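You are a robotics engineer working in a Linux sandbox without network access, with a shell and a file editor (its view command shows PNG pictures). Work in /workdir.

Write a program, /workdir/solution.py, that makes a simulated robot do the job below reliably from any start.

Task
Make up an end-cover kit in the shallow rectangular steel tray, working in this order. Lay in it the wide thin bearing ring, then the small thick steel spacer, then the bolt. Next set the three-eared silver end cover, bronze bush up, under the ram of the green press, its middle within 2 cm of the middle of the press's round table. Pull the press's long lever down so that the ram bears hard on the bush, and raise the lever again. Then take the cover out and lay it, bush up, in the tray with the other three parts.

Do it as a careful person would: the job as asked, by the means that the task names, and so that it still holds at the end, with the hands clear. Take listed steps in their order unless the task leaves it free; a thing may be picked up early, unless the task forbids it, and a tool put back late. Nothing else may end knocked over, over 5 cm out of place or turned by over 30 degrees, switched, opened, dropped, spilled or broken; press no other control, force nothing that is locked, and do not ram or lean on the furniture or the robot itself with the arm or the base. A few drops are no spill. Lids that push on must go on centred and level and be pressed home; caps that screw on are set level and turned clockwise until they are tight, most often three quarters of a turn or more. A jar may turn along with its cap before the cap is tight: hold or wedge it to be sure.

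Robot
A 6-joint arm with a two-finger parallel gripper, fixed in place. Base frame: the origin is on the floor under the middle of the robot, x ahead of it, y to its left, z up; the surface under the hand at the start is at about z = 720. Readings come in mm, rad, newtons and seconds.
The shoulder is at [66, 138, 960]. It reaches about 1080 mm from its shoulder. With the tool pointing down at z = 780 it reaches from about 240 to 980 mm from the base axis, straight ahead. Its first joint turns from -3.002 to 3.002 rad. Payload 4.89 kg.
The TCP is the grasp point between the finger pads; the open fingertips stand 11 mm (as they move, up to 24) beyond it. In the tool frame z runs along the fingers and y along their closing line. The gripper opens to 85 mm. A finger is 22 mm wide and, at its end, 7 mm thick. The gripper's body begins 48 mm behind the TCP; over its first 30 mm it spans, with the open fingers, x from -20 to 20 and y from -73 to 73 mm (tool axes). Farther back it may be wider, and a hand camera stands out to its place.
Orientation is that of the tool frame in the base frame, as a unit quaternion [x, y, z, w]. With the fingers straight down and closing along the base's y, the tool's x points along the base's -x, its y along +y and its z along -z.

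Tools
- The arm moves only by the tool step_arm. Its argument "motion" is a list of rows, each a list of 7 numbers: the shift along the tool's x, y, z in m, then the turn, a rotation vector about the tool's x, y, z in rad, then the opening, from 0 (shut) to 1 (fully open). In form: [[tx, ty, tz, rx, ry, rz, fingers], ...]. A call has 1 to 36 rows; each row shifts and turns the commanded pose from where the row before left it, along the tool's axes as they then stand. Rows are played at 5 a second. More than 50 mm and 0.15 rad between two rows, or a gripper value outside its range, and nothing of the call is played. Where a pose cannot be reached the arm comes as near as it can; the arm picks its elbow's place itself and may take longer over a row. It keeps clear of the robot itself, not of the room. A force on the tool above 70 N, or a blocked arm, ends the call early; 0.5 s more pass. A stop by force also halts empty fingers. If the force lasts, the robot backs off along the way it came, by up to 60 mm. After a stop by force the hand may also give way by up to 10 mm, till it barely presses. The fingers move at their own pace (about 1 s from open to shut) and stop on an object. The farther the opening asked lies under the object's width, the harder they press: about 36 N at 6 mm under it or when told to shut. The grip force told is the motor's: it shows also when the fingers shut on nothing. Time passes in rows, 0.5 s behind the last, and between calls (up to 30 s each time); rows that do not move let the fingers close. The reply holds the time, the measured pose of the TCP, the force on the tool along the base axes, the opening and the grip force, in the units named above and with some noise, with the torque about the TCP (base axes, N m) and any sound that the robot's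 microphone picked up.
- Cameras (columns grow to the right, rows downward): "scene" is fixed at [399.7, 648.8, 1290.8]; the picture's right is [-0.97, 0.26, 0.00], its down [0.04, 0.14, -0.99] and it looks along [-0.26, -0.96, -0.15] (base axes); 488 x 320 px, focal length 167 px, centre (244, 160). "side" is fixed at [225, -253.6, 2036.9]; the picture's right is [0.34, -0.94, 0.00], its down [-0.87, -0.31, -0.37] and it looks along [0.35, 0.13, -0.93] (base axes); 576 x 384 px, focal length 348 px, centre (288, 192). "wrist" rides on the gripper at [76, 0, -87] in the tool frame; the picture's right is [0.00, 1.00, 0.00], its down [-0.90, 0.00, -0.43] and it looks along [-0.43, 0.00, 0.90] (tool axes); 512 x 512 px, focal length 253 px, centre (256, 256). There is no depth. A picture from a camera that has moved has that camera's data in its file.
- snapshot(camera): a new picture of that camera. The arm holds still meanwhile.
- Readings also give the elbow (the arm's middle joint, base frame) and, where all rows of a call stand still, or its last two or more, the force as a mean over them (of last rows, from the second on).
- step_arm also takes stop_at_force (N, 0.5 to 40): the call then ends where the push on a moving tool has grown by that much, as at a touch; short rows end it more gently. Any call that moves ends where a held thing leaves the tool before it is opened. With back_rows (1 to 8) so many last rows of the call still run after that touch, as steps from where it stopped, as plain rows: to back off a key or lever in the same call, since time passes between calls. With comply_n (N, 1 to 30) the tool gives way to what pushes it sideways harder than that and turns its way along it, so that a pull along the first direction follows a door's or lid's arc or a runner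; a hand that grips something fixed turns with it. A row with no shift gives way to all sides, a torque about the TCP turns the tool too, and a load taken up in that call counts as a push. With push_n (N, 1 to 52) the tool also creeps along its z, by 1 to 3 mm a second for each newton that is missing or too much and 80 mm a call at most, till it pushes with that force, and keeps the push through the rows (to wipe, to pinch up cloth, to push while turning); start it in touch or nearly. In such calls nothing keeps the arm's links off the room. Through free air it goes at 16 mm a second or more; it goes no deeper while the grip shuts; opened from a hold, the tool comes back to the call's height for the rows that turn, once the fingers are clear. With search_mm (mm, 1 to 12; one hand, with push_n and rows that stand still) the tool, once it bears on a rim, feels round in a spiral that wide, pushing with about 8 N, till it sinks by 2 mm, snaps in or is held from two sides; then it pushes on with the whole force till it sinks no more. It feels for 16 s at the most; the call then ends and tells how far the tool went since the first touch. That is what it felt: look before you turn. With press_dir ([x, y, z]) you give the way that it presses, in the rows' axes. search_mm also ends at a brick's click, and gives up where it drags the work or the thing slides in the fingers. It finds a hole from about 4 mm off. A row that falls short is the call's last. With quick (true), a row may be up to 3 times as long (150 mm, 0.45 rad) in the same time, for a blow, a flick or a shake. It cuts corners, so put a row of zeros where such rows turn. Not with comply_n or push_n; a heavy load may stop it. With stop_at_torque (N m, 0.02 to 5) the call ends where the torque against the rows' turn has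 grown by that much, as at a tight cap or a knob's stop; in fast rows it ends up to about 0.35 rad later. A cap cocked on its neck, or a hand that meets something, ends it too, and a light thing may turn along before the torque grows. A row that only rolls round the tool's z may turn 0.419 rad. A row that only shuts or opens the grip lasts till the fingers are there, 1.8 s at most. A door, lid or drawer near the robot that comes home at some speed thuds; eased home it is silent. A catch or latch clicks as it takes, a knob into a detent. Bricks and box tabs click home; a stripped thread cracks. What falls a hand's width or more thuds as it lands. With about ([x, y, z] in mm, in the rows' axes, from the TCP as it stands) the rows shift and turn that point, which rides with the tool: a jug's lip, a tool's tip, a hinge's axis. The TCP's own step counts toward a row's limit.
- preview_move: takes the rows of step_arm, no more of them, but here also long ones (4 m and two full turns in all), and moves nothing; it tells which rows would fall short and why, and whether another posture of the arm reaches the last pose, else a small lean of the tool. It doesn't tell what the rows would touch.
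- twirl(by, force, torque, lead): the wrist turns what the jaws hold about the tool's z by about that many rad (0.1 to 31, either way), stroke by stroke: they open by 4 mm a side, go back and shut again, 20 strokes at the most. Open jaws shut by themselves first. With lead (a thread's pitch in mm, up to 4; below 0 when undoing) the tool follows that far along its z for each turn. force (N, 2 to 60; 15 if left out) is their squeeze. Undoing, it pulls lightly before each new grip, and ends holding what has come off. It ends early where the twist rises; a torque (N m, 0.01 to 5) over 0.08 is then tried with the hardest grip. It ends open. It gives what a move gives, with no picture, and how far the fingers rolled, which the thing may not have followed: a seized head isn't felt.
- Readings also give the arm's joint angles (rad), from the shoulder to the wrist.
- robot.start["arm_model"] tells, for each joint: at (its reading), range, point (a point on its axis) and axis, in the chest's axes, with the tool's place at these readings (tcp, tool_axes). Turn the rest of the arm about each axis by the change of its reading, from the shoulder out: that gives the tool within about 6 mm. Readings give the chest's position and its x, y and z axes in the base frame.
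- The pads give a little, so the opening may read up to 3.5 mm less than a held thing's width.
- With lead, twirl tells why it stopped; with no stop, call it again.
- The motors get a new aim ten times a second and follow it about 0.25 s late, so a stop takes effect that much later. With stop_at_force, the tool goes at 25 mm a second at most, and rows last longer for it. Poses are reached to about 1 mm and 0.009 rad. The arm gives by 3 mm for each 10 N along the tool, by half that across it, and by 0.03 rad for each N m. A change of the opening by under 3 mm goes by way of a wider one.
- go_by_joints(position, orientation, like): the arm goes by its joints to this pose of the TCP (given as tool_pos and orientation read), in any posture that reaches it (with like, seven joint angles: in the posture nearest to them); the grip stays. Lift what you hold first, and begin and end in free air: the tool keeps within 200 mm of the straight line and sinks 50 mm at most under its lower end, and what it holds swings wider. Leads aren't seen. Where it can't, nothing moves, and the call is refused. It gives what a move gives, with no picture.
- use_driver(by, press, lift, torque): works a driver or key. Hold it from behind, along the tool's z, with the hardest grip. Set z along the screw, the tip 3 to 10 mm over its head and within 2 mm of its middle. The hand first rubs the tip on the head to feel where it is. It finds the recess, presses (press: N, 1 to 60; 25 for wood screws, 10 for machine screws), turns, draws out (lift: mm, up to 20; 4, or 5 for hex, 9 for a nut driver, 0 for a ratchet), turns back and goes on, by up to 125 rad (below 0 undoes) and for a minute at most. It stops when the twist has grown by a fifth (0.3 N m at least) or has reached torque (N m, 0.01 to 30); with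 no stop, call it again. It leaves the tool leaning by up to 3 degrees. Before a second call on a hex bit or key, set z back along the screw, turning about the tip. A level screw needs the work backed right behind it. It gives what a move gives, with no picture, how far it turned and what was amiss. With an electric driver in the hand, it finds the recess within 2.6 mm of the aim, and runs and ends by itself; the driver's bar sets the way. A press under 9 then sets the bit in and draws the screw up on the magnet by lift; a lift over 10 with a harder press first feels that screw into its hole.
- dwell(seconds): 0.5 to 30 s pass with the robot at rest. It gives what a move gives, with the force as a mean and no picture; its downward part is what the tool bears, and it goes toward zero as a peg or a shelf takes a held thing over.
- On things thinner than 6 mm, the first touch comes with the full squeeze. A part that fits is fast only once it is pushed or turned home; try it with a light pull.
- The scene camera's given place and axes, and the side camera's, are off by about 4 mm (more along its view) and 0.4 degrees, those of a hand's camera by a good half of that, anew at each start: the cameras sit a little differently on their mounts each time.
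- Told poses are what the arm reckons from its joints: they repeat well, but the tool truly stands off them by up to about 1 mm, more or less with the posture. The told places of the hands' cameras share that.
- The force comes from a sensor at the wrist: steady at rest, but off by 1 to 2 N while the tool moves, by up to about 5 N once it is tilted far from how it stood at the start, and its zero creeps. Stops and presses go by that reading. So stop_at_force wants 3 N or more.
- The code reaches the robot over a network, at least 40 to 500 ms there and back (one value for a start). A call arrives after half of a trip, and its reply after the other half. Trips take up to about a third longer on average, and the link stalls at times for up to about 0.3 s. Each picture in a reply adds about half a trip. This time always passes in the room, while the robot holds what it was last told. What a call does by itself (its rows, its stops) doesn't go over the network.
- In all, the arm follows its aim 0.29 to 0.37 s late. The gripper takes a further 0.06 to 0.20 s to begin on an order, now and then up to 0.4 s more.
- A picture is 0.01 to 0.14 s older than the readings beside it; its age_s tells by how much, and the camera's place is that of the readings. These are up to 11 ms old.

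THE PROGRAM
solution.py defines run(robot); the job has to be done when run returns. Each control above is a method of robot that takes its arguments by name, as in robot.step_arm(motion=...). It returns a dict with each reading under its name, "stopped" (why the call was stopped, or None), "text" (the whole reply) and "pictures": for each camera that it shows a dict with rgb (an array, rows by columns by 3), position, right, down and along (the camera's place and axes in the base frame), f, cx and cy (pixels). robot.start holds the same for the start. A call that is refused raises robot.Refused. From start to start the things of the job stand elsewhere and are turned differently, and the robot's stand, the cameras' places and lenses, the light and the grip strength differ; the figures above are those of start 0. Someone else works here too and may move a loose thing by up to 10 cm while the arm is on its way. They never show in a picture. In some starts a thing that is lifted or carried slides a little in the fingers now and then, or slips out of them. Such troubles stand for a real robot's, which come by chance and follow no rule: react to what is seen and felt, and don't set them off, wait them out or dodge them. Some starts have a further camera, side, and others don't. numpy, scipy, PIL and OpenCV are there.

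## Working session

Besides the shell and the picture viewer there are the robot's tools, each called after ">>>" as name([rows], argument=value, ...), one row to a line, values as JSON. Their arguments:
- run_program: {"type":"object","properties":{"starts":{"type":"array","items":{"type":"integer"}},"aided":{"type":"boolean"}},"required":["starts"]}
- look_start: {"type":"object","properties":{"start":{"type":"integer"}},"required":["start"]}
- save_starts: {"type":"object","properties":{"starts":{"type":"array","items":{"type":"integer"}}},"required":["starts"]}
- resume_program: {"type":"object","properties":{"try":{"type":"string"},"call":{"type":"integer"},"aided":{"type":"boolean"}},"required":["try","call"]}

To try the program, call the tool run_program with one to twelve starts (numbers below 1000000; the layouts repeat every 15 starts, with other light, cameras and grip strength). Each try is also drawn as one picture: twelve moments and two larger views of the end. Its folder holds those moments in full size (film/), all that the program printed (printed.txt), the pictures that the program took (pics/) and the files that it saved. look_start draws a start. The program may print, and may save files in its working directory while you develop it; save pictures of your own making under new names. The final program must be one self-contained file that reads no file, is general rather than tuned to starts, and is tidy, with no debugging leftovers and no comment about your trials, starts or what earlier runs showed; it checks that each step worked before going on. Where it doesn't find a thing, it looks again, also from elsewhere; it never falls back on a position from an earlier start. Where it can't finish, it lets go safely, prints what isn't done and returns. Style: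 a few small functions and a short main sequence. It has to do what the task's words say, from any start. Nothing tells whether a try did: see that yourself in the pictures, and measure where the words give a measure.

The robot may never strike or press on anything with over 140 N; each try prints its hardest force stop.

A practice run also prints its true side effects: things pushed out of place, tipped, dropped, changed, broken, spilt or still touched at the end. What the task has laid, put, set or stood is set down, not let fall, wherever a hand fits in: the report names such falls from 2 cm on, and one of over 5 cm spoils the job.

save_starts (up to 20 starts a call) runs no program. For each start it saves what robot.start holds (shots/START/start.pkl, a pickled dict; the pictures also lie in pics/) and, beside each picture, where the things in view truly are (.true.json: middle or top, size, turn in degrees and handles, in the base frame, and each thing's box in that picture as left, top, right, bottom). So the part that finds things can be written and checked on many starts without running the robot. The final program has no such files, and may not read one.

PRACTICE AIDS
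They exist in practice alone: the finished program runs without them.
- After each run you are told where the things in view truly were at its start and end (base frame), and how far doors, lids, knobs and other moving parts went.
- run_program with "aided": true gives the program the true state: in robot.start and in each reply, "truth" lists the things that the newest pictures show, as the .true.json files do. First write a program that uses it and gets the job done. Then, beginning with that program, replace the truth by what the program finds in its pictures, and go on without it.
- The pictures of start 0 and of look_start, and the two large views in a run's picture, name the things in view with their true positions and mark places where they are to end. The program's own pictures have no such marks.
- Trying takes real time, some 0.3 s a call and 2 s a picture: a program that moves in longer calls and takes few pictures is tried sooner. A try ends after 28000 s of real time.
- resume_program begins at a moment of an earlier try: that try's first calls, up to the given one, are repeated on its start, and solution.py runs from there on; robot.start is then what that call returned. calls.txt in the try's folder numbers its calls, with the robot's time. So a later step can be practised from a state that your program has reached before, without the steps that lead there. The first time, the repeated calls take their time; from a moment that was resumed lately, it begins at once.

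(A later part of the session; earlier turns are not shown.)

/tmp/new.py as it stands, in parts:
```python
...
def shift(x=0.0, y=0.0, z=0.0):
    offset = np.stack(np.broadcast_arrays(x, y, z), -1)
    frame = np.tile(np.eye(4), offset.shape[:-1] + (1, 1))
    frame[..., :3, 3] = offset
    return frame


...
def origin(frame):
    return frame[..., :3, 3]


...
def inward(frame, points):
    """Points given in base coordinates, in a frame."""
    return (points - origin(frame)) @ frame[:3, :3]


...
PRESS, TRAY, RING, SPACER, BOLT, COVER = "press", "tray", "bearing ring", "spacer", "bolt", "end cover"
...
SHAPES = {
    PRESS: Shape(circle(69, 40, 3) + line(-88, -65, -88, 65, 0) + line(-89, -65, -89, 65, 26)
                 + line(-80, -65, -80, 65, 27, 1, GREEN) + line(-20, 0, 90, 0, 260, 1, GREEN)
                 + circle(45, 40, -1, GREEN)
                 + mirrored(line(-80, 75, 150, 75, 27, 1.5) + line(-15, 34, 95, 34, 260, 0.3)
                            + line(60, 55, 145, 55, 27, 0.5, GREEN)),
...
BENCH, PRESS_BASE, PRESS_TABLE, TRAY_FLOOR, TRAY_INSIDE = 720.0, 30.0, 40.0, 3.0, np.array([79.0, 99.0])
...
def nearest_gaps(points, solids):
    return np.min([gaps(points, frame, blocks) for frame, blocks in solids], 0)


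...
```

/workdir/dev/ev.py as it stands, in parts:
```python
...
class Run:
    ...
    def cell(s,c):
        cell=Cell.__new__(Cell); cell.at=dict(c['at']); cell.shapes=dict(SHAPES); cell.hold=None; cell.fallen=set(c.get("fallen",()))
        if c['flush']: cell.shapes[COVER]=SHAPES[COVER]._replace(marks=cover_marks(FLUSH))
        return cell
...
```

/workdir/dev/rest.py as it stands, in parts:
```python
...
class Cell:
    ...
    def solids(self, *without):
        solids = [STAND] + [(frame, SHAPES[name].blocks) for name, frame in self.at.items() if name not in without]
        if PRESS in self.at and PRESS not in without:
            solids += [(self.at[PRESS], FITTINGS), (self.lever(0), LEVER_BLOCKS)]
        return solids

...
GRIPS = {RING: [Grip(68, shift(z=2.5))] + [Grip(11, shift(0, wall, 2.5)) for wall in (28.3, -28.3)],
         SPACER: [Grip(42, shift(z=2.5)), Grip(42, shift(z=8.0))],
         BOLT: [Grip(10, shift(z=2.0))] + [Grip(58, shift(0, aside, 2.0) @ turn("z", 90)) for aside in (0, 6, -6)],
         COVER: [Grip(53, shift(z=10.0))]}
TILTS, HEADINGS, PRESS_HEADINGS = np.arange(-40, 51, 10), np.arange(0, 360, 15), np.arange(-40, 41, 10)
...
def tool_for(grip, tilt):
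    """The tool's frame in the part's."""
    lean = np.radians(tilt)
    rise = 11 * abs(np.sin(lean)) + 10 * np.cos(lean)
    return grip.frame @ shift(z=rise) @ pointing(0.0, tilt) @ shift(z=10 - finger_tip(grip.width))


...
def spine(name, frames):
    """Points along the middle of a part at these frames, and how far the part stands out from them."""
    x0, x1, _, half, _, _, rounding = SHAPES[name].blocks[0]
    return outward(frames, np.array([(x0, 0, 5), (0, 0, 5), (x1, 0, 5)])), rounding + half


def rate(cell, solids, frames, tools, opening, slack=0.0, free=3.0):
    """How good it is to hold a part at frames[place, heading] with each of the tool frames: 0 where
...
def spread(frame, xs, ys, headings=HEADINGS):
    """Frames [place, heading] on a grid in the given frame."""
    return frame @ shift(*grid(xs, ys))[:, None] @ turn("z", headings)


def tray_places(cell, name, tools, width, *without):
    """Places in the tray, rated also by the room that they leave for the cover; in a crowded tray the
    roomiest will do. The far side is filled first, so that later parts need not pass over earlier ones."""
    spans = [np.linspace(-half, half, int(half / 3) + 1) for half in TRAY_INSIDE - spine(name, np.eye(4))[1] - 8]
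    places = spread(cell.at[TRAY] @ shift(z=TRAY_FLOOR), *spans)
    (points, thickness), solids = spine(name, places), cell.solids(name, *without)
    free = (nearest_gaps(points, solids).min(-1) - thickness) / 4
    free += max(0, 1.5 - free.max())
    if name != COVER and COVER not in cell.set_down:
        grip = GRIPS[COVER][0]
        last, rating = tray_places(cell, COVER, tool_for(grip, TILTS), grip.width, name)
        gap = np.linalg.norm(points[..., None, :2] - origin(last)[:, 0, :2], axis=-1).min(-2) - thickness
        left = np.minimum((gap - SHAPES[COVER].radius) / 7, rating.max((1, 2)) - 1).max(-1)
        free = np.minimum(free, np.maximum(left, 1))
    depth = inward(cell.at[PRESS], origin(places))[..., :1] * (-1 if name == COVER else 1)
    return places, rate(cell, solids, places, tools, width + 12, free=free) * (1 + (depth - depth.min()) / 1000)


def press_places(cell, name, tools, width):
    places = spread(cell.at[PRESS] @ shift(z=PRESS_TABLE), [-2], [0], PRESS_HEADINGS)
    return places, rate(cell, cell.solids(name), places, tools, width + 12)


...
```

```bash
cd /workdir; export OMP_NUM_THREADS=1 OPENBLAS_NUM_THREADS=1; python - <<'E'
s=open('/workdir/dev/rest.py').read()
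a=s.index("def tray_places("); b=s.index("def press_places(")
s=s[:a]+'''def room_left(cell, name, places):
    """The room that the cover would have around it in the tray, with the part at each of the places."""
    grip, (points, thickness) = GRIPS[COVER][0], spine(name, places)
    last, rating = tray_places(cell, COVER, tool_for(grip, TILTS), grip.width, name)
    gap = np.linalg.norm(points[..., None, :2] - origin(last)[:, 0, :2], axis=-1).min(-2) - thickness
    return np.minimum(gap - SHAPES[COVER].radius, 8 * rating.max((1, 2)) - 10).max(-1)


def tray_places(cell, name, tools, width, *without):
    """Places in the tray; if it is crowded, the roomiest will do. Room is kept for the cover, and the
    far side is filled first, so that the later parts need not pass over the earlier ones."""
    spans = [np.linspace(-half, half, int(half / 3) + 1) for half in TRAY_INSIDE - spine(name, np.eye(4))[1] - 8]
    places = spread(cell.at[TRAY] @ shift(z=TRAY_FLOOR), *spans)
    (points, thickness), solids = spine(name, places), cell.solids(name, *without)
    free = (nearest_gaps(points, solids).min(-1) - thickness) / 4
    rating = rate(cell, solids, places, tools, width + 12, free=free + max(0, 1.5 - free.max()))
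    if rating.any() and name != COVER and COVER not in cell.set_down:
        left = room_left(cell, name, places)[..., None]
        rating = (rating > 0) * np.maximum(rating - (left[rating.any(-1)].max() - left) / 5, 1)
    depth = inward(cell.at[PRESS], origin(places))[..., :1] * (-1 if name == COVER else 1)
    return places, rating * (1 + (depth - depth.min()) / 1000)


'''+s[b:]
open('/workdir/dev/rest.py','w').write(s)
E
cat dev/head.py dev/rest.py > /tmp/new.py
timeout 500 python dev/pack.py /tmp/new.py 0 0 15 > /tmp/fo & timeout 500 python dev/pack.py /tmp/new.py 3 0 15 > /tmp/fn; wait; cat /tmp/fo /tmp/fn
```

```text
0 ring( 25,-51) t10 p63 w14 h3.0 | acer(-44,-52) t20 p13 w14 h2.8 | bolt( 49, 57) t30 p48 w11 h2.6 | over(-20, 40) t50 p10 w 8 h3.4 17s
1 ring(-31,-51) t30 p49 w14 h3.7 | acer( 44,-58) t20 p20 w14 h2.1 | bolt( 49,  9) t 0 p15 w15 h2.8 | over(-13, 40) t50 p 7 w 8 h4.1 16s
2 ring( 31, 51) t20 p54 w14 h2.7 | acer(-37, 46) t 0 p14 w20 h3.8 | bolt(-49,-21) t 0 p15 w15 h2.8 | over( 20,-40) t50 p 7 w 8 h3.8 16s
3 ring( 31, 51) t30 p40 w14 h2.2 | acer(-37, 33) t10 p16 w20 h3.3 | bolt(-49,-51) t10 p32 w16 h3.1 | over( 20,-40) t50 p 7 w 8 h3.1 12s
4 ring(-25, 51) t10 p73 w14 h3.0 | acer( 44, 52) t20 p13 w14 h3.0 | bolt(-49,-57) t 0 p48 w11 h2.8 | over( 20,-40) t50 p10 w 8 h2.3 18s
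5 ring( 25,-51) t10 p74 w14 h3.0 | acer(-44,-52) t30 p13 w14 h3.6 | bolt( 49, 57) t 0 p48 w11 h2.8 | over(-20, 40) t50 p10 w 8 h3.4 21s
6 ring(-25, 51) t10 p73 w14 h3.0 | acer( 44, 46) t20 p14 w14 h2.8 | bolt(-49,-57) t10 p48 w11 h2.7 | over( 20,-40) t50 p10 w 8 h2.6 19s
7 ring( 31, 51) t20 p36 w14 h3.6 | acer(-38, 52) t10 p13 w20 h3.1 | bolt(-49,-15) t 0 p15 w15 h2.8 | over( 20,-40) t50 p 7 w 8 h3.8 16s
8 ring( 25,-51) t20 p49 w14 h2.9 | acer(-38,-40) t40 p 8 w20 h1.4 | bolt(-49, 51) t 0 p38 w16 h3.1 | over( 20, 40) t50 p 6 w 8 h1.8 11s
9 ring( 31, 51) t30 p44 w14 h2.8 | acer(-38, 52) t20 p13 w20 h3.0 | bolt( 49,-57) t30 p38 w11 h3.1 | over(-20,-40) t50 p10 w 8 h4.2 13s
10 ring( 31, 51) t10 p66 w14 h3.0 | acer(-38, 58) t 0 p14 w20 h2.9 | bolt(-49, -9) t 0 p15 w15 h2.8 | over( 13,-40) t50 p 7 w 8 h3.7 20s
11 ring(-31,-51) t10 p33 w14 h3.0 | acer( 37,-58) t 0 p14 w20 h3.7 | bolt( 49,  9) t20 p15 w15 h2.9 | over(-13, 40) t50 p 7 w 8 h2.2 35s
12 ring(-25, 51) t20 p69 w14 h3.6 | acer( 44, 52) t30 p13 w14 h3.8 | bolt(-49,-57) t 0 p48 w11 h2.8 | over( 20,-40) t50 p10 w 8 h3.8 16s
13 ring(-31, 51) t 0 p52 w14 h2.5 | acer( 37, 58) t20 p14 w20 h3.2 | bolt(-49,-57) t40 p41 w 9 h2.1 | over( 20,-34) t50 p10 w 8 h2.9 19s
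14 ring( 31,-51) t 0 p49 w14 h2.5 | acer(-44,-58) t20 p20 w14 h2.1 | bolt(-49,  3) t20 p11 w 9 h2.5 | over( 13, 40) t50 p 8 w 8 h3.7 22s
cover room: min 6.1 mean 8.3
0 ring( 25,-51) t10 p63 w14 h3.0 | acer(-44,-52) t20 p13 w14 h2.8 | bolt( 49, 51) t30 p42 w15 h2.6 | over(-20, 40) t50 p 9 w 8 h3.4 16s
1 ring(-31,-51) t30 p49 w14 h3.7 | acer( 44,-52) t20 p19 w14 h2.9 | bolt( 49, 15) t 0 p12 w15 h2.8 | over(-20, 40) t50 p 9 w 8 h4.1 17s
2 ring( 31, 51) t20 p54 w14 h2.7 | acer(-38, 58) t10 p15 w20 h2.8 | bolt(-49, -9) t 0 p10 w15 h2.8 | over( 13,-40) t50 p 7 w 8 h4.0 17s
3 ring( 31, 51) t30 p40 w14 h2.2 | acer(-31, 70) t20 p20 w 8 h1.5 | bolt(-43,  9) t10 p11 w15 h3.0 | over( 13,-40) t50 p 9 w 8 h2.6 13s
4 ring(-25, 51) t10 p73 w14 h3.0 | acer( 44, 52) t20 p14 w14 h3.0 | bolt(-49,-51) t 0 p40 w15 h2.8 | over( 20,-40) t50 p 8 w 8 h2.3 18s
5 ring( 25,-51) t10 p74 w14 h3.0 | acer(-44,-52) t30 p13 w14 h3.6 | bolt( 49, 57) t 0 p44 w11 h2.8 | over(-20, 40) t50 p10 w 8 h3.4 20s
6 ring(-25, 51) t10 p73 w14 h3.0 | acer( 44, 64) t30 p15 w14 h1.9 | bolt(-49,-57) t10 p53 w11 h2.7 | over( 13,-34) t50 p 9 w14 h3.6 21s
7 ring( 31, 51) t20 p36 w14 h3.6 | acer(-37, 46) t10 p13 w20 h3.6 | bolt(-49,-21) t 0 p12 w15 h2.8 | over( 20,-40) t50 p 7 w 8 h3.8 17s
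8 ring( 25,-51) t20 p49 w14 h2.9 | acer(-37,-27) t30 p 5 w20 h1.4 | bolt(-49, 51) t 0 p24 w16 h3.1 | over( 20, 40) t50 p 4 w 8 h1.8 10s
9 ring( 31, 51) t30 p44 w14 h2.8 | acer(-38, 40) t10 p12 w20 h3.2 | bolt(-49,-51) t20 p37 w15 h2.9 | over( 20,-40) t50 p 5 w 8 h4.0 13s
10 ring( 31, 51) t10 p66 w14 h3.0 | acer(-37, 52) t 0 p13 w20 h3.6 | bolt( 49,-57) t30 p46 w 9 h3.6 | over(-20,-34) t50 p10 w 8 h3.8 19s
11 ring(-31,-51) t10 p33 w14 h3.0 | acer( 44,-52) t 0 p17 w14 h3.6 | bolt( 49, 15) t20 p13 w15 h2.9 | over(-20, 40) t50 p 9 w 8 h2.2 37s
12 ring(-25, 51) t20 p69 w14 h3.6 | acer( 44, 58) t30 p16 w14 h2.4 | bolt(-49,-57) t 0 p49 w11 h2.8 | over( 20,-28) t50 p 9 w 8 h3.8 18s
13 ring(-31, 51) t 0 p52 w14 h2.5 | acer( 44, 52) t20 p 9 w14 h3.6 | bolt(-49,-57) t40 p41 w 9 h2.1 | over( 20,-40) t50 p 8 w 8 h3.0 17s
14 ring( 31,-51) t 0 p49 w14 h2.5 | acer(-44,-52) t20 p16 w14 h3.1 | bolt( 49, 57) t10 p43 w11 h2.7 | over(-13, 34) t50 p 9 w14 h2.4 23s
cover room: min 3.5 mean 8.2
```

```bash
cd /workdir && cat dev/head.py dev/rest.py > /tmp/new.py && wc /tmp/new.py && cat dev/build.sh && cat dev/fuzz.py
```

```text
 1017  6716 51418 /tmp/new.py
#!/bin/bash
cd /workdir
cat dev/head.py dev/rest.py > dev/main.py
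if [ "$1" = final ]; then cp dev/main.py solution.py; exit; fi
{ cat dev/main.py; echo "MODE='$1'"; echo "TRACE='plan_transfer pick_up set_down free_hand locate survey calibrate work_lever pull_down'.split()"; cat dev/wrap.py; } > solution.py
"""usage: fuzz.py SRC mode(noise|mix) first last"""
import sys,time,types,copy,io,contextlib,signal; sys.path.insert(0,'dev')
import numpy as np, fake
S=types.ModuleType('S'); exec(open(sys.argv[1]).read()+"\nMODE='truth'\nTRACE='plan_transfer'.split()\n"+open('dev/wrap.py').read(),S.__dict__)
class V:
    def __init__(s,p,err,*a):
        s.frame=np.eye(4); s.frame[:3]=np.column_stack([p[k] for k in ("right","down","along","position")])
S.View=V; S.calibrate=lambda cell: S.locate(cell,S.COVER)
rng=None; _spot=S.spot
def spot(cell,name,*a,**k):
    f,fit=_spot(cell,name,*a,**k)
    sd={S.PRESS:1.0,S.TRAY:1.7,S.BOLT:2.0}.get(name,1.0); ya={S.PRESS:.4,S.TRAY:.7,S.BOLT:3}.get(name,0)
    return f@S.shift(*rng.normal(size=2)*sd,0)@S.turn('z',rng.normal()*ya),fit
S.spot=spot
ROOM=[]; _pt=S.plan_transfer
def pt(cell,name,dest):
    if name==S.COVER and dest is S.tray_places:
        sp=[np.linspace(-h,h,int(h/3)+1) for h in S.TRAY_INSIDE-59]; pl=S.spread(cell.at[S.TRAY]@S.shift(z=3),*sp)
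        g=S.nearest_gaps(S.origin(pl)[:,0]+(0,0,5),cell.solids(S.COVER,S.TRAY))-51; ROOM.append(g.max())
    return _pt(cell,name,dest)
S.plan_transfer=pt
F=[fake.Fake(n) for n in range(15)]
def pf(f): t=f.th['arbor press tableT']; return S.shift(*t['top'][:2],720)@S.turn('z',t['yaw']+90)
def rel(f,k): t=f.th[k]; return np.linalg.inv(pf(f))@S.shift(*t['centre'][:2],720)@S.turn('z',t['yaw'])
PARTS={'bearing outer ring':34,'steel spacer':21,'bolt':30,'bearing end cover':51}
def put(f,k,fr):
    for kk in (k,k+'T'):
        if kk in f.th:
            t=f.th[kk]; key='top' if kk.endswith('T') else 'centre'; t[key]=[*S.origin(fr)[:2],t[key][2]]; t['yaw']=S.yaw_of(fr)
def mix(f):
    P=pf(f); solids=[(P,S.FITTINGS),(P,S.SHAPES[S.PRESS].blocks)]
    for _ in range(500):
        fr=P@S.shift(*rng.normal(size=2)*15,0)@rel(F[rng.integers(15)],'steel drip tray')@S.turn('z',rng.normal()*12)
        rim=S.outward(fr,np.array([(x,y,5) for x in np.linspace(-85,85,9) for y in np.linspace(-105,105,9)]))
        if S.nearest_gaps(rim,solids).min()>2 and np.hypot(*S.origin(fr)[:2])<1000: break
    put(f,'steel drip tray',fr); solids.append((fr,S.SHAPES[S.TRAY].blocks+[(-85,85,-105,105,0,25,0)]))
    for k,r in PARTS.items():
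        for _ in range(500):
            fr=P@S.shift(*rng.normal(size=2)*35,0)@rel(F[rng.integers(15)],k)@S.turn('z',rng.uniform(0,360)); o=S.origin(fr)
            if S.nearest_gaps(o+(0,0,5),solids)>r+25 and np.hypot(*o[:2])>310 and S.inward(P,o)[0]>-470: break
        put(f,k,fr); solids.append((fr,[S.disc(r,0,20)]))
    f.start['truth']=copy.deepcopy(list(f.th.values()))
def alarm(*a): raise TimeoutError
signal.signal(signal.SIGALRM,alarm)
for seed in range(int(sys.argv[3]),int(sys.argv[4])):
    rng=np.random.default_rng(seed); f=fake.Fake(seed%15)
    if sys.argv[2]=='mix': mix(f)
    S.LOG.clear(); S.KNOWN.clear(); S.PICS.clear(); S.CALLS.clear(); ROOM.clear(); o=io.StringIO(); t=time.time(); signal.alarm(100)
    try:
        with contextlib.redirect_stdout(o): S.run(f)
    except TimeoutError: o.write('TIMEOUT')
    signal.alarm(0)
    plans=[l for l in S.LOG if l.startswith('PLAN')]; T=rel(f,'steel drip tray')
    print(seed,'L',seed%15,'tray',S.origin(T)[:2].round(),round(S.yaw_of(T)),'room',np.round(ROOM[:1],1),'plans',len(plans),'%.0fs'%(time.time()-t),' '.join(dict.fromkeys(o.getvalue().split('\n')))[:170].replace('The kit is made up.','OK'),flush=True)
```

```bash
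cd /workdir && cat dev/head.py
```

```text
"""Makes up an end-cover kit: ring, spacer and bolt into the tray, then the cover through the press.

Things are found by matching their outlines in the hand camera's pictures, and every move is
checked against a ball model of the arm. Lengths are mm, angles degrees, joint angles rad.
"""
from collections import namedtuple

import cv2
import numpy as np
from scipy.spatial.transform import Rotation


class Trouble(Exception):
    """A step did not work."""


# ------------------------------------------------------------------ frames
def turn(axis, degrees):
    angle = np.radians(np.asarray(degrees, float))
    i, j = {"x": (1, 2), "y": (2, 0), "z": (0, 1)}[axis]
    frame = np.tile(np.eye(4), angle.shape + (1, 1))
    frame[..., i, i] = frame[..., j, j] = np.cos(angle)
    frame[..., j, i], frame[..., i, j] = np.sin(angle), -np.sin(angle)
    return frame


def shift(x=0.0, y=0.0, z=0.0):
    offset = np.stack(np.broadcast_arrays(x, y, z), -1)
    frame = np.tile(np.eye(4), offset.shape[:-1] + (1, 1))
    frame[..., :3, 3] = offset
    return frame


def pointing(heading, tilt):
    """Axes whose z leans from straight down by tilt towards heading."""
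    return turn("z", heading) @ turn("y", 180.0 - np.asarray(tilt))


def origin(frame):
    return frame[..., :3, 3]


def yaw_of(frame):
    return np.degrees(np.arctan2(frame[1, 0], frame[0, 0]))


def outward(frame, points):
    """Points given in a frame, in base coordinates."""
    return points @ np.swapaxes(frame[..., :3, :3], -1, -2) + frame[..., None, :3, 3]


def inward(frame, points):
    """Points given in base coordinates, in a frame."""
    return (points - origin(frame)) @ frame[:3, :3]


def apart(a, b):
    return np.linalg.norm((origin(a) - origin(b))[..., :2], axis=-1)


def grid(*axes):
    return [a.ravel() for a in np.meshgrid(*axes, indexing="ij")]


# ------------------------------------------------------------------ what the things look like
# A thing's frame lies under its middle, on what it stands on. A mark (x, y, z, cue, weight) is a
# point where a picture should show an edge (the cue is its normal's angle) or a colour; a weight
# below zero says that it should not. A block (x0, x1, y0, y1, z0, z1, rounding) is solid.
GREEN, BRONZE, BUSY = -1, -2, -3
Shape = namedtuple("Shape", "marks blocks period radius sure")


def circle(radius, z, weight=1.0, colour=None):
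    angles = np.arange(0, 360, 10 if radius > 20 else 15)
    return [(radius * np.cos(np.radians(a)), radius * np.sin(np.radians(a)), z, colour or a, weight / len(angles))
            for a in angles]


def line(x0, y0, x1, y1, z, weight=1.0, colour=None, count=12):
    normal = np.degrees(np.arctan2(y1 - y0, x1 - x0)) % 180 + 90
    return [(x, y, z, colour or normal, weight / count)
            for x, y in np.linspace((x0, y0), (x1, y1), 2 * count + 1)[1::2]]


def mirrored(marks):
    """The marks and their mirror images in the x axis."""
    return marks + [(x, -y, z, cue if cue < 0 else -cue % 180, weight) for x, y, z, cue, weight in marks]


def rectangle(x, y, z, weight=1.0, colour=None):
    sides = line(x, 0, x, y - 12, z, 0.6 * weight, colour, 8) + line(-x, 0, -x, y - 12, z, 0.6 * weight, colour, 8)
    return mirrored(line(12 - x, y, x - 12, y, z, weight, colour) + sides)


def disc(radius, z0, z1, x=0, y=0):
    return (x, x, y, y, z0, z1, radius)


def cover_marks(bush_top):
    return (circle(35, 9) + circle(26.6, 20.5) + circle(15, bush_top) + circle(11.7, bush_top)
            + circle(13.3, bush_top, 1.5, BRONZE))


PRESS, TRAY, RING, SPACER, BOLT, COVER = "press", "tray", "bearing ring", "spacer", "bolt", "end cover"
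PROUD, FLUSH = 31.0, 20.5
SHAPES = {
    PRESS: Shape(circle(69, 40, 3) + line(-88, -65, -88, 65, 0) + line(-89, -65, -89, 65, 26)
                 + line(-80, -65, -80, 65, 27, 1, GREEN) + line(-20, 0, 90, 0, 260, 1, GREEN)
                 + circle(45, 40, -1, GREEN)
                 + mirrored(line(-80, 75, 150, 75, 27, 1.5) + line(-15, 34, 95, 34, 260, 0.3)
                            + line(60, 55, 145, 55, 27, 0.5, GREEN)),
                 [(-90, 162, -76, 76, 0, 30, 0), disc(69, 0, 40), (85, 150, -25, 25, 0, 260, 0),
                  (-28, 105, -33, 33, 180, 260, 0), disc(20, 102, 114), (-13, 13, -13, 13, 114, 328, 0),
                  (15, 53, -76, -33, 180, 240, 0)], 360, 190, 0.35),
    TRAY: Shape(rectangle(84, 104, 22) + rectangle(83, 103, 22, 1, BUSY) + rectangle(89, 109, 22, -0.7, BUSY),
                [(-85, 85, 99, 105, 0, 25, 0), (-85, 85, -105, -99, 0, 25, 0),
                 (79, 85, -105, 105, 0, 25, 0), (-85, -79, -105, 105, 0, 25, 0)], 180, 135, 0.42),
    COVER: Shape(cover_marks(PROUD), [disc(51, 0, 10), disc(27, 0, 31)], 0, 51, 0.35),
    RING: Shape(circle(34, 16) + circle(25.2, 16) + circle(13.3, 25, -2, BRONZE), [disc(34, 0, 16)], 0, 34, 0.37),
    SPACER: Shape(circle(21, 18) + circle(9, 18), [disc(21, 0, 18)], 0, 21, 0.43),
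    BOLT: Shape(mirrored(line(-21, 4.5, 28, 4.5, 7, 0.45) + line(-21, 1, 28, 1, 7, 0.3) + line(-15, 9, 32, 9, 7, 1)
                         + line(-29, 9, -22, 9, 9, 0.45, count=3) + line(-29, 0, -29, 8, 12, 0.3, count=3)
                         + line(-22, 5, -22, 9, 10, 0.45, count=2) + line(-29, 2.5, 29, 2.5, 7, 0.8, BUSY)
                         + line(22, 2.5, 28, 2.5, 7, 0.65, BUSY, 3) + line(-15, 10, 32, 10, 7, -1, BUSY)
                         + line(33, 2.5, 42, 2.5, 7, -0.85, BUSY, 4) + line(-42, 2.5, -34, 2.5, 7, -0.6, BUSY, 4)
                         + line(33, 3, 45, 3, 7, -0.65, count=4) + line(-45, 3, -33, 3, 7, -0.65, count=4)),
                [(-22, 22, -2, 2, 0, 17, 8)], 360, 30, 0.33),
}
PARTS = (RING, SPACER, BOLT, COVER)
TUMBLES = {RING: (15, 30, 90), SPACER: (20, 40, 90), BOLT: (-25, 25), COVER: (12, 24, 36)}  # tilts after a fall
BENCH, PRESS_BASE, PRESS_TABLE, TRAY_FLOOR, TRAY_INSIDE = 720.0, 30.0, 40.0, 3.0, np.array([79.0, 99.0])
LEVER_PIVOT, LEVER_LEAN, HANDLE_RADIUS, HANDLE_WIDTH = shift(34, -60, 218), 24.8, 305.0, 26.0
LEVER_BLOCKS = [disc(6, -35, 260), disc(14, 260, 350)]

# The bench that the press is bolted to, in the press's frame: its top, and the room to be left to
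# the other equipment on and behind it.
BENCH_TOP = [(-490, 368, -436, 1300, -50, 0, 0)]
FITTINGS = [(-147, 3, 310, 430, 0, 30, 0), (-105, -5, 338, 402, 0, 200, 0), (-135, -60, 315, 335, 125, 148, 0),
            (50, 180, 368, 445, 0, 48, 56), (-185, 75, -390, -170, 0, 100, 0), (310, 360, -400, 150, 0, 80, 0),
            (205, 360, -430, -315, 0, 110, 0), (-265, -65, 490, 590, 0, 30, 0), (-200, 100, 630, 1300, 0, 110, 0),
            disc(18, 195, 340, 217, 382), (217, 400, 365, 470, 190, 250, 0), (230, 400, 620, 1300, 0, 600, 0),
            (390, 900, -900, 1300, 0, 1200, 0)]


def tipped(shape, tilt):
    """The shape of a part that leans on something or stands on its rim, and the part's frame in that shape's."""
    radius, thickness = shape.radius, shape.blocks[0][5]
    pose = shift(z=radius * abs(np.sin(np.radians(tilt)))) @ turn("y", tilt)
    marks = np.array(shape.marks)
    normals = np.radians(marks[:, 3])
    marks[:, :3] = outward(pose, marks[:, :3])
    marks[:, 3] = np.where(normals < 0, marks[:, 3], np.degrees(np.arctan(np.tan(normals) * pose[0, 0])) % 180)
    if tilt == 90:
        arc = [(x, radius * np.sin(a), radius * (1 + np.cos(a)), 0, 0.1)
               for a in np.radians(np.arange(5, 60, 7)) for x in (0, thickness)]
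        stripes = [(x, y, z, 90, 0.02) for _, y, z, *_ in arc[::2] for x in (5, thickness - 5)]
        marks = np.array(mirrored(arc + stripes + line(1, radius, thickness - 1, radius, radius, 0.7, count=6)
                                  + line(0, radius + 6, 0, radius + 20, radius, -0.4, count=4)
                                  + line(thickness, radius + 6, thickness, radius + 20, radius, -0.4, count=4)))
    marks[:, 2] = 3 * np.round(marks[:, 2] / 3)
    return shape._replace(marks=marks, period=360), pose


def gaps(points, frame, blocks):
    """Distance of each point from the nearest of a thing's blocks."""
    x, y, z = np.ascontiguousarray(np.moveaxis(inward(frame, points), -1, 0), np.float32)
    nearest = np.inf
    for x0, x1, y0, y1, z0, z1, rounding in np.asarray(blocks, np.float32):
        level = np.sqrt((x - x.clip(x0, x1)) ** 2 + (y - y.clip(y0, y1)) ** 2) - rounding
        nearest = np.minimum(nearest, np.maximum(level, 0) ** 2 + (z - z.clip(z0, z1)) ** 2)
    return np.sqrt(nearest)


def nearest_gaps(points, solids):
    return np.min([gaps(points, frame, blocks) for frame, blocks in solids], 0)


# ------------------------------------------------------------------ the arm's shape and reach
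SHOULDER = np.array([60.0, 0.0, 960.0])
UPPER_ARM, FOREARM, WRIST_SIDE, WRIST_LINK, HAND_LENGTH = 425.0, 392.0, 134.0, 100.0, 242.0
JOINT_LOW = np.array([-2.85, -1.55, 0.25, -1.05, 0.35, -2.9])
JOINT_HIGH = np.array([2.85, 1.85, 2.76, 4.65, 2.35, 2.9])
CAMERA = shift(76.0, 0.0, -87.0) @ turn("y", -25.5)
STAND = (np.eye(4), [(-200, 178, -225, 150, 0, 797, 0), disc(115, 797, 1100, *SHOULDER[:2]),
                     disc(40, 797, 1500, -83, -170), disc(95, 1470, 1650, -39, -142)])
FULLY_OPEN = 85.0

# A ball (x, y, z, radius, margin) covers a piece of a link, and wants its margin free around it.
UPPER_BALLS = np.array([(0, 0, -100, 62, 10), (0, 0, 0, 62, 10)] + [(0, 138, z, 62, 10) for z in (0, 100, 200, 300)])
FORE_BALLS = np.array([(0, 138, 0, 75, 10)] + [(0, 7, z, 63, 10) for z in np.linspace(0, FOREARM + 9, 9)])
WRIST_BALLS = np.array([(0, -90, 0, 62, 10), (0, -45, 0, 62, 10), (0, 0, 0, 65, 10), (55, 0, 0, 43, 10)])
BODY_BALLS = np.array([(0, 0, -255, 50, 10), (0, 0, -205, 44, 8), (0, 0, -165, 42, 6), (0, 0, -125, 42, 5),
                       (52, 0, -116, 12, 4)]
                      + [ball for s in (-1, 1) for ball in ((81, 10 * s, -100, 20, 4), (-41, 6 * s, -95, 16, 3),
                                                            (-41, 6 * s, -108, 16, 3), (9 * s, 0, -59, 13, 3),
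                                                            (0, 18 * s, -72, 21, 3))])


def finger_tip(opening):
    """How far the fingertips stand beyond the TCP."""
    return np.sqrt(57.15**2 - (opening / 2 - 4.8) ** 2) - 32.3


def hand_balls(opening):
    half, tip = opening / 2, finger_tip(opening)
    quarter = [(7, half + 3.5, tip - 4, 4, 2), (5, half + 6.5, tip - 13, 6.5, 2), (5, half + 6.5, tip - 26, 7, 2),
               (8, half + 9, tip - 43, 11, 3), (3, half + 20, tip - 48, 12, 3), (0, 45 + half / 4, -72, 19, 4)]
    fingers = [(sx * x, sy * y, z, r, m) for x, y, z, r, m in quarter for sx in (-1, 1) for sy in (-1, 1)]
    return np.vstack([BODY_BALLS, fingers])


def joints_for(tool):
    """Joint angles (elbow up, wrist not flipped) for tool frames."""
    x, z = tool[..., :3, 0], tool[..., :3, 2]
    wrist = origin(tool) - HAND_LENGTH * z - SHOULDER
    radius = np.maximum(np.hypot(wrist[..., 0], wrist[..., 1]), WRIST_SIDE)
    q1 = np.arctan2(wrist[..., 1], wrist[..., 0]) - np.arcsin(WRIST_SIDE / radius)
    ahead = np.stack([np.cos(q1), np.sin(q1), 0 * q1], -1)
    left = np.cross((0, 0, 1), ahead)
    link = np.cross(z, left)
    link /= np.linalg.norm(link, axis=-1, keepdims=True) + 1e-9
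    end = wrist - WRIST_LINK * link
    out, up = (end * ahead).sum(-1), end[..., 2]
    q3 = np.arccos(np.clip((out**2 + up**2 - UPPER_ARM**2 - FOREARM**2) / (2 * UPPER_ARM * FOREARM), -1, 1))
    q2 = np.arctan2(out, up) - np.arctan2(FOREARM * np.sin(q3), UPPER_ARM + FOREARM * np.cos(q3))
    q4 = q2 + q3 + np.arctan2(link[..., 2], (link * ahead).sum(-1))
    q5 = np.arccos(np.clip((z * left).sum(-1), -1, 1))
    q6 = np.arctan2(-(x * np.cross(z, link)).sum(-1), -(x * link).sum(-1))
    return np.stack([q1, q2, q3, q4, q5, q6], -1)


def links_for(q):
    """Frames of the upper arm, the forearm, the wrist and the tool."""
    q1, q2, q3, q4, q5, q6 = np.moveaxis(np.degrees(q), -1, 0)
    upper = shift(*SHOULDER) @ turn("z", q1) @ turn("y", q2)
    fore = upper @ shift(z=UPPER_ARM) @ turn("y", q3)
    wrist = fore @ shift(0.0, WRIST_SIDE, FOREARM) @ turn("y", -q4)
    tool = wrist @ shift(WRIST_LINK) @ turn("x", 90.0 - q5) @ pointing(0.0, 0.0) @ turn("z", q6) @ shift(z=HAND_LENGTH)
    return upper, fore, wrist, tool


def clearance(q, hand, solids, slack=0.0):
    """The tightest gap around the arm, in units of its margin: 1 or more is safe."""
    groups = (UPPER_BALLS, FORE_BALLS, WRIST_BALLS, hand)
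    upper, fore, wrist, tool = (outward(frame, balls[:, :3]) for frame, balls in zip(links_for(q), groups))
    points, balls = np.concatenate([fore, wrist, tool], -2), np.vstack(groups[1:])
    gap = np.minimum(nearest_gaps(points, solids), points[..., 2] - BENCH + 10 * (balls[:, 3] < 8))
    room = ((gap - balls[:, 3] - np.asarray(slack)[..., None]) / balls[:, 4]).min(-1)
    bulky = hand[:, 3] > 15
    own = np.linalg.norm(tool[..., bulky, None, :] - np.concatenate([upper, fore], -2)[..., None, :, :], axis=-1)
    own = (own - hand[bulky, 3, None] - np.vstack(groups[:2])[:, 3]).min((-1, -2)) / 10
    return np.min([room, own, 1 + 20 * np.minimum(q - JOINT_LOW, JOINT_HIGH - q).min(-1)], 0)


def route(start, goal, hand, solids, toll, rng):
    """Tool frames along the cheapest clear way found; toll(frames) is the cost of a millimetre. The
    direct way is bent at random, and then the best way so far, a little at a time."""
    ends = np.array([start, goal])
    along = np.linspace(0, 3, 46)
    blend = np.maximum(0, 1 - abs(along[:, None] - np.arange(4)))
    slack = np.minimum(12.0, 40 * np.minimum(along, 3 - along))
    need = min(1.0, clearance(joints_for(ends), hand, solids).min() - 0.1)
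    best, least, bend = None, np.inf, 0.0
    for scatter in (0.5, 1, 2, 3, 4, 5, 2, 1, 0.5, 0.5):
        size = scatter * np.linspace(0, 1, 250)[:, None, None] * np.array([0, 1, 1, 0])[:, None]
        size = size * (rng.random((250, 1, 9)) < (0.3 if best else 1))
        bends = bend + size * (rng.normal(size=(250, 1, 9)) + 0.6 * rng.normal(size=(250, 4, 9)))
        ways = links_for(blend @ (np.linspace(*joints_for(ends), 4) + 0.1 * bends[..., :6]))[-1]
        ways[..., :3, 3] = blend @ (np.linspace(*origin(ends), 4) + (100, 100, 40) * bends[..., 6:])
        q = joints_for(ways)
        strides = np.linalg.norm(np.diff(origin(ways), axis=1), axis=-1)
        swings = np.linalg.norm(np.diff(q, axis=1), axis=-1)
        cost = (strides * toll(ways[:, 1:]) + 30 * swings).sum(-1)
        for k in np.argsort(cost)[:(cost < 0.99 * least).sum()]:
            if swings[k].max() < 0.3 and clearance(q[k], hand, solids, slack).min() >= need:
                rows = np.cumsum(np.maximum(strides[k] / 25, swings[k] / 0.12)).astype(int)
                best, least, bend = [*ways[k, 1:-1][np.diff(rows) > 0], goal], cost[k], bends[k]
                break
    if not best:
        raise Trouble("there is no clear way")
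    return best


# ------------------------------------------------------------------ finding things in pictures
class View:
    """A picture of the hand camera, turned into edge and colour cues, with the hand blanked out."""

    def __init__(self, picture, camera_error, hand_points, hand_radii):
        self.frame = np.eye(4)
        self.frame[:3] = np.column_stack([picture[k] for k in ("right", "down", "along", "position")])
        self.frame = self.frame @ shift(*camera_error)
        self.focal, self.centre = picture["f"], (picture["cx"] - 0.5, picture["cy"] - 0.5)
        self.free = np.ones(picture["rgb"].shape[:2], np.float32)
        for u, v, depth, radius in zip(*self.project(hand_points), hand_radii):
            if depth > radius + 10:
                cv2.circle(self.free, (int(u), int(v)), int((radius + 4) * self.focal / depth), 0, -1)
        rgb = cv2.GaussianBlur(picture["rgb"].astype(np.float32), (0, 0), 0.9)
        rgb *= 100 / np.maximum(np.median(rgb[self.free > 0], 0), 1)
        r, g, b = np.moveaxis(rgb, -1, 0)
        grey = (r + g + b) / 3
        squares = sum((cv2.Sobel(c, -1, 1, 0) + 1j * cv2.Sobel(c, -1, 0, 1)) ** 2 for c in (grey, (r - g) / 2))
        strength = abs(squares)
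        grain = 12 * np.median(strength[self.free > 0]) + 10
        edges = 1.35 * squares / (strength + grain + cv2.GaussianBlur(strength, (0, 0), 4))
        self.layers = [self.free, edges.real.copy(), edges.imag.copy(),
                       np.clip((g - np.maximum(r, b)) / (grey + 10) * 8 - 0.4, 0, 1),
                       np.clip((np.minimum(r, g) - b) / (grey + 10) * 5 - 0.4, 0, 1),
                       cv2.GaussianBlur(strength / (strength + grain + 1500), (0, 0), 1.0)]

    def project(self, points):
        x, y, depth = np.moveaxis(inward(self.frame, points), -1, 0)
        scale = self.focal / np.maximum(depth, 1.0)
        return (self.centre[0] + x * scale).astype(np.float32), (self.centre[1] + y * scale).astype(np.float32), depth

    def cues_on(self, plane):
        """For a level grid of points: is it seen, its edge (at twice the normal's angle), its other cues."""
        u, v, depth = self.project(plane)
        u[depth < 20] = -9
        seen, real, imag, *others = (cv2.remap(layer, u, v, cv2.INTER_LINEAR) for layer in self.layers)
        du, dv = (along_x + 1j * along_y for along_x, along_y in (np.gradient(u), np.gradient(v)))
        strength = np.hypot(real, imag)
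        edge = (strength + real) * du**2 + 2 * imag * du * dv + (strength - real) * dv**2
        edge *= strength / (abs(edge) + 1e-12)
        return np.array([np.ones_like(seen), edge.real, edge.imag, *others]) * seen


def match(marks, views, near, radius, step, yaws):
    """For a level grid of places around near: the places, how well the marks fit there, and at which yaw."""
    marks = np.array(marks)
    inner, rim = int(radius / step), int(np.hypot(marks[:, 0], marks[:, 1]).max() / step) + 2
    axis = step * np.arange(-inner - rim, inner + rim + 1)
    plane = np.stack(np.broadcast_arrays(axis[:, None], axis, 0.0), -1) + near
    maps = {}
    for z in set(marks[:, 2]):
        seen, *layers = sum(view.cues_on(plane + (0, 0, z)) for view in views)
        maps[z] = dict(zip(("real", "imag", GREEN, BRONZE, BUSY), layers / np.maximum(seen, min(len(views), 1.5))))
    size = 2 * inner + 1
    best, best_yaw = np.full((size, size), -9.0), np.zeros((size, size))
    for yaw in yaws:
        fit = np.zeros((size, size), np.float32)
        cells = np.round(outward(turn("z", yaw), marks[:, :3])[:, :2] / step).astype(int) + rim
        for (i, j), (z, cue, weight) in zip(cells, marks[:, 2:].tolist()):
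            twice = 2 * np.radians(cue + yaw)
            for layer, share in [(cue, 1)] if cue < 0 else [("real", np.cos(twice)), ("imag", np.sin(twice))]:
                cv2.scaleAdd(maps[z][layer][i:i + size, j:j + size], weight * share, fit, fit)
        best_yaw[fit > best], best = yaw, np.maximum(best, fit)
    places = plane[rim:-rim, rim:-rim].reshape(-1, 3)
    return places, best.ravel() / marks[:, 4].clip(0).sum(), best_yaw.ravel()


def find(shape, views, near, radius, allowed):
    """The frame where a shape fits best within radius of near, and how well (up to 1)."""
    step = max(1.0, min(np.linalg.norm(origin(view.frame) - near) / view.focal for view in views))
    yaw_step = min(10.0, np.degrees(2 * step / shape.radius))
    places, fits, yaws = match(shape.marks, views, near, radius, step, np.arange(0, shape.period or 1, yaw_step))
    fits[~allowed(places)] = -1
    k = fits.argmax()
    if fits[k] == -1:
        return shift(*near), -1
    around = yaws[k] + np.linspace(-yaw_step, yaw_step, 9) if shape.period else [0.0]
    places, fits, yaws = match(shape.marks, views, places[k], 2 * step, step / 2, around)
    k = fits.argmax()
    return shift(*places[k]) @ turn("z", yaws[k]), fits[k]


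# ------------------------------------------------------------------ the robot at its bench
```

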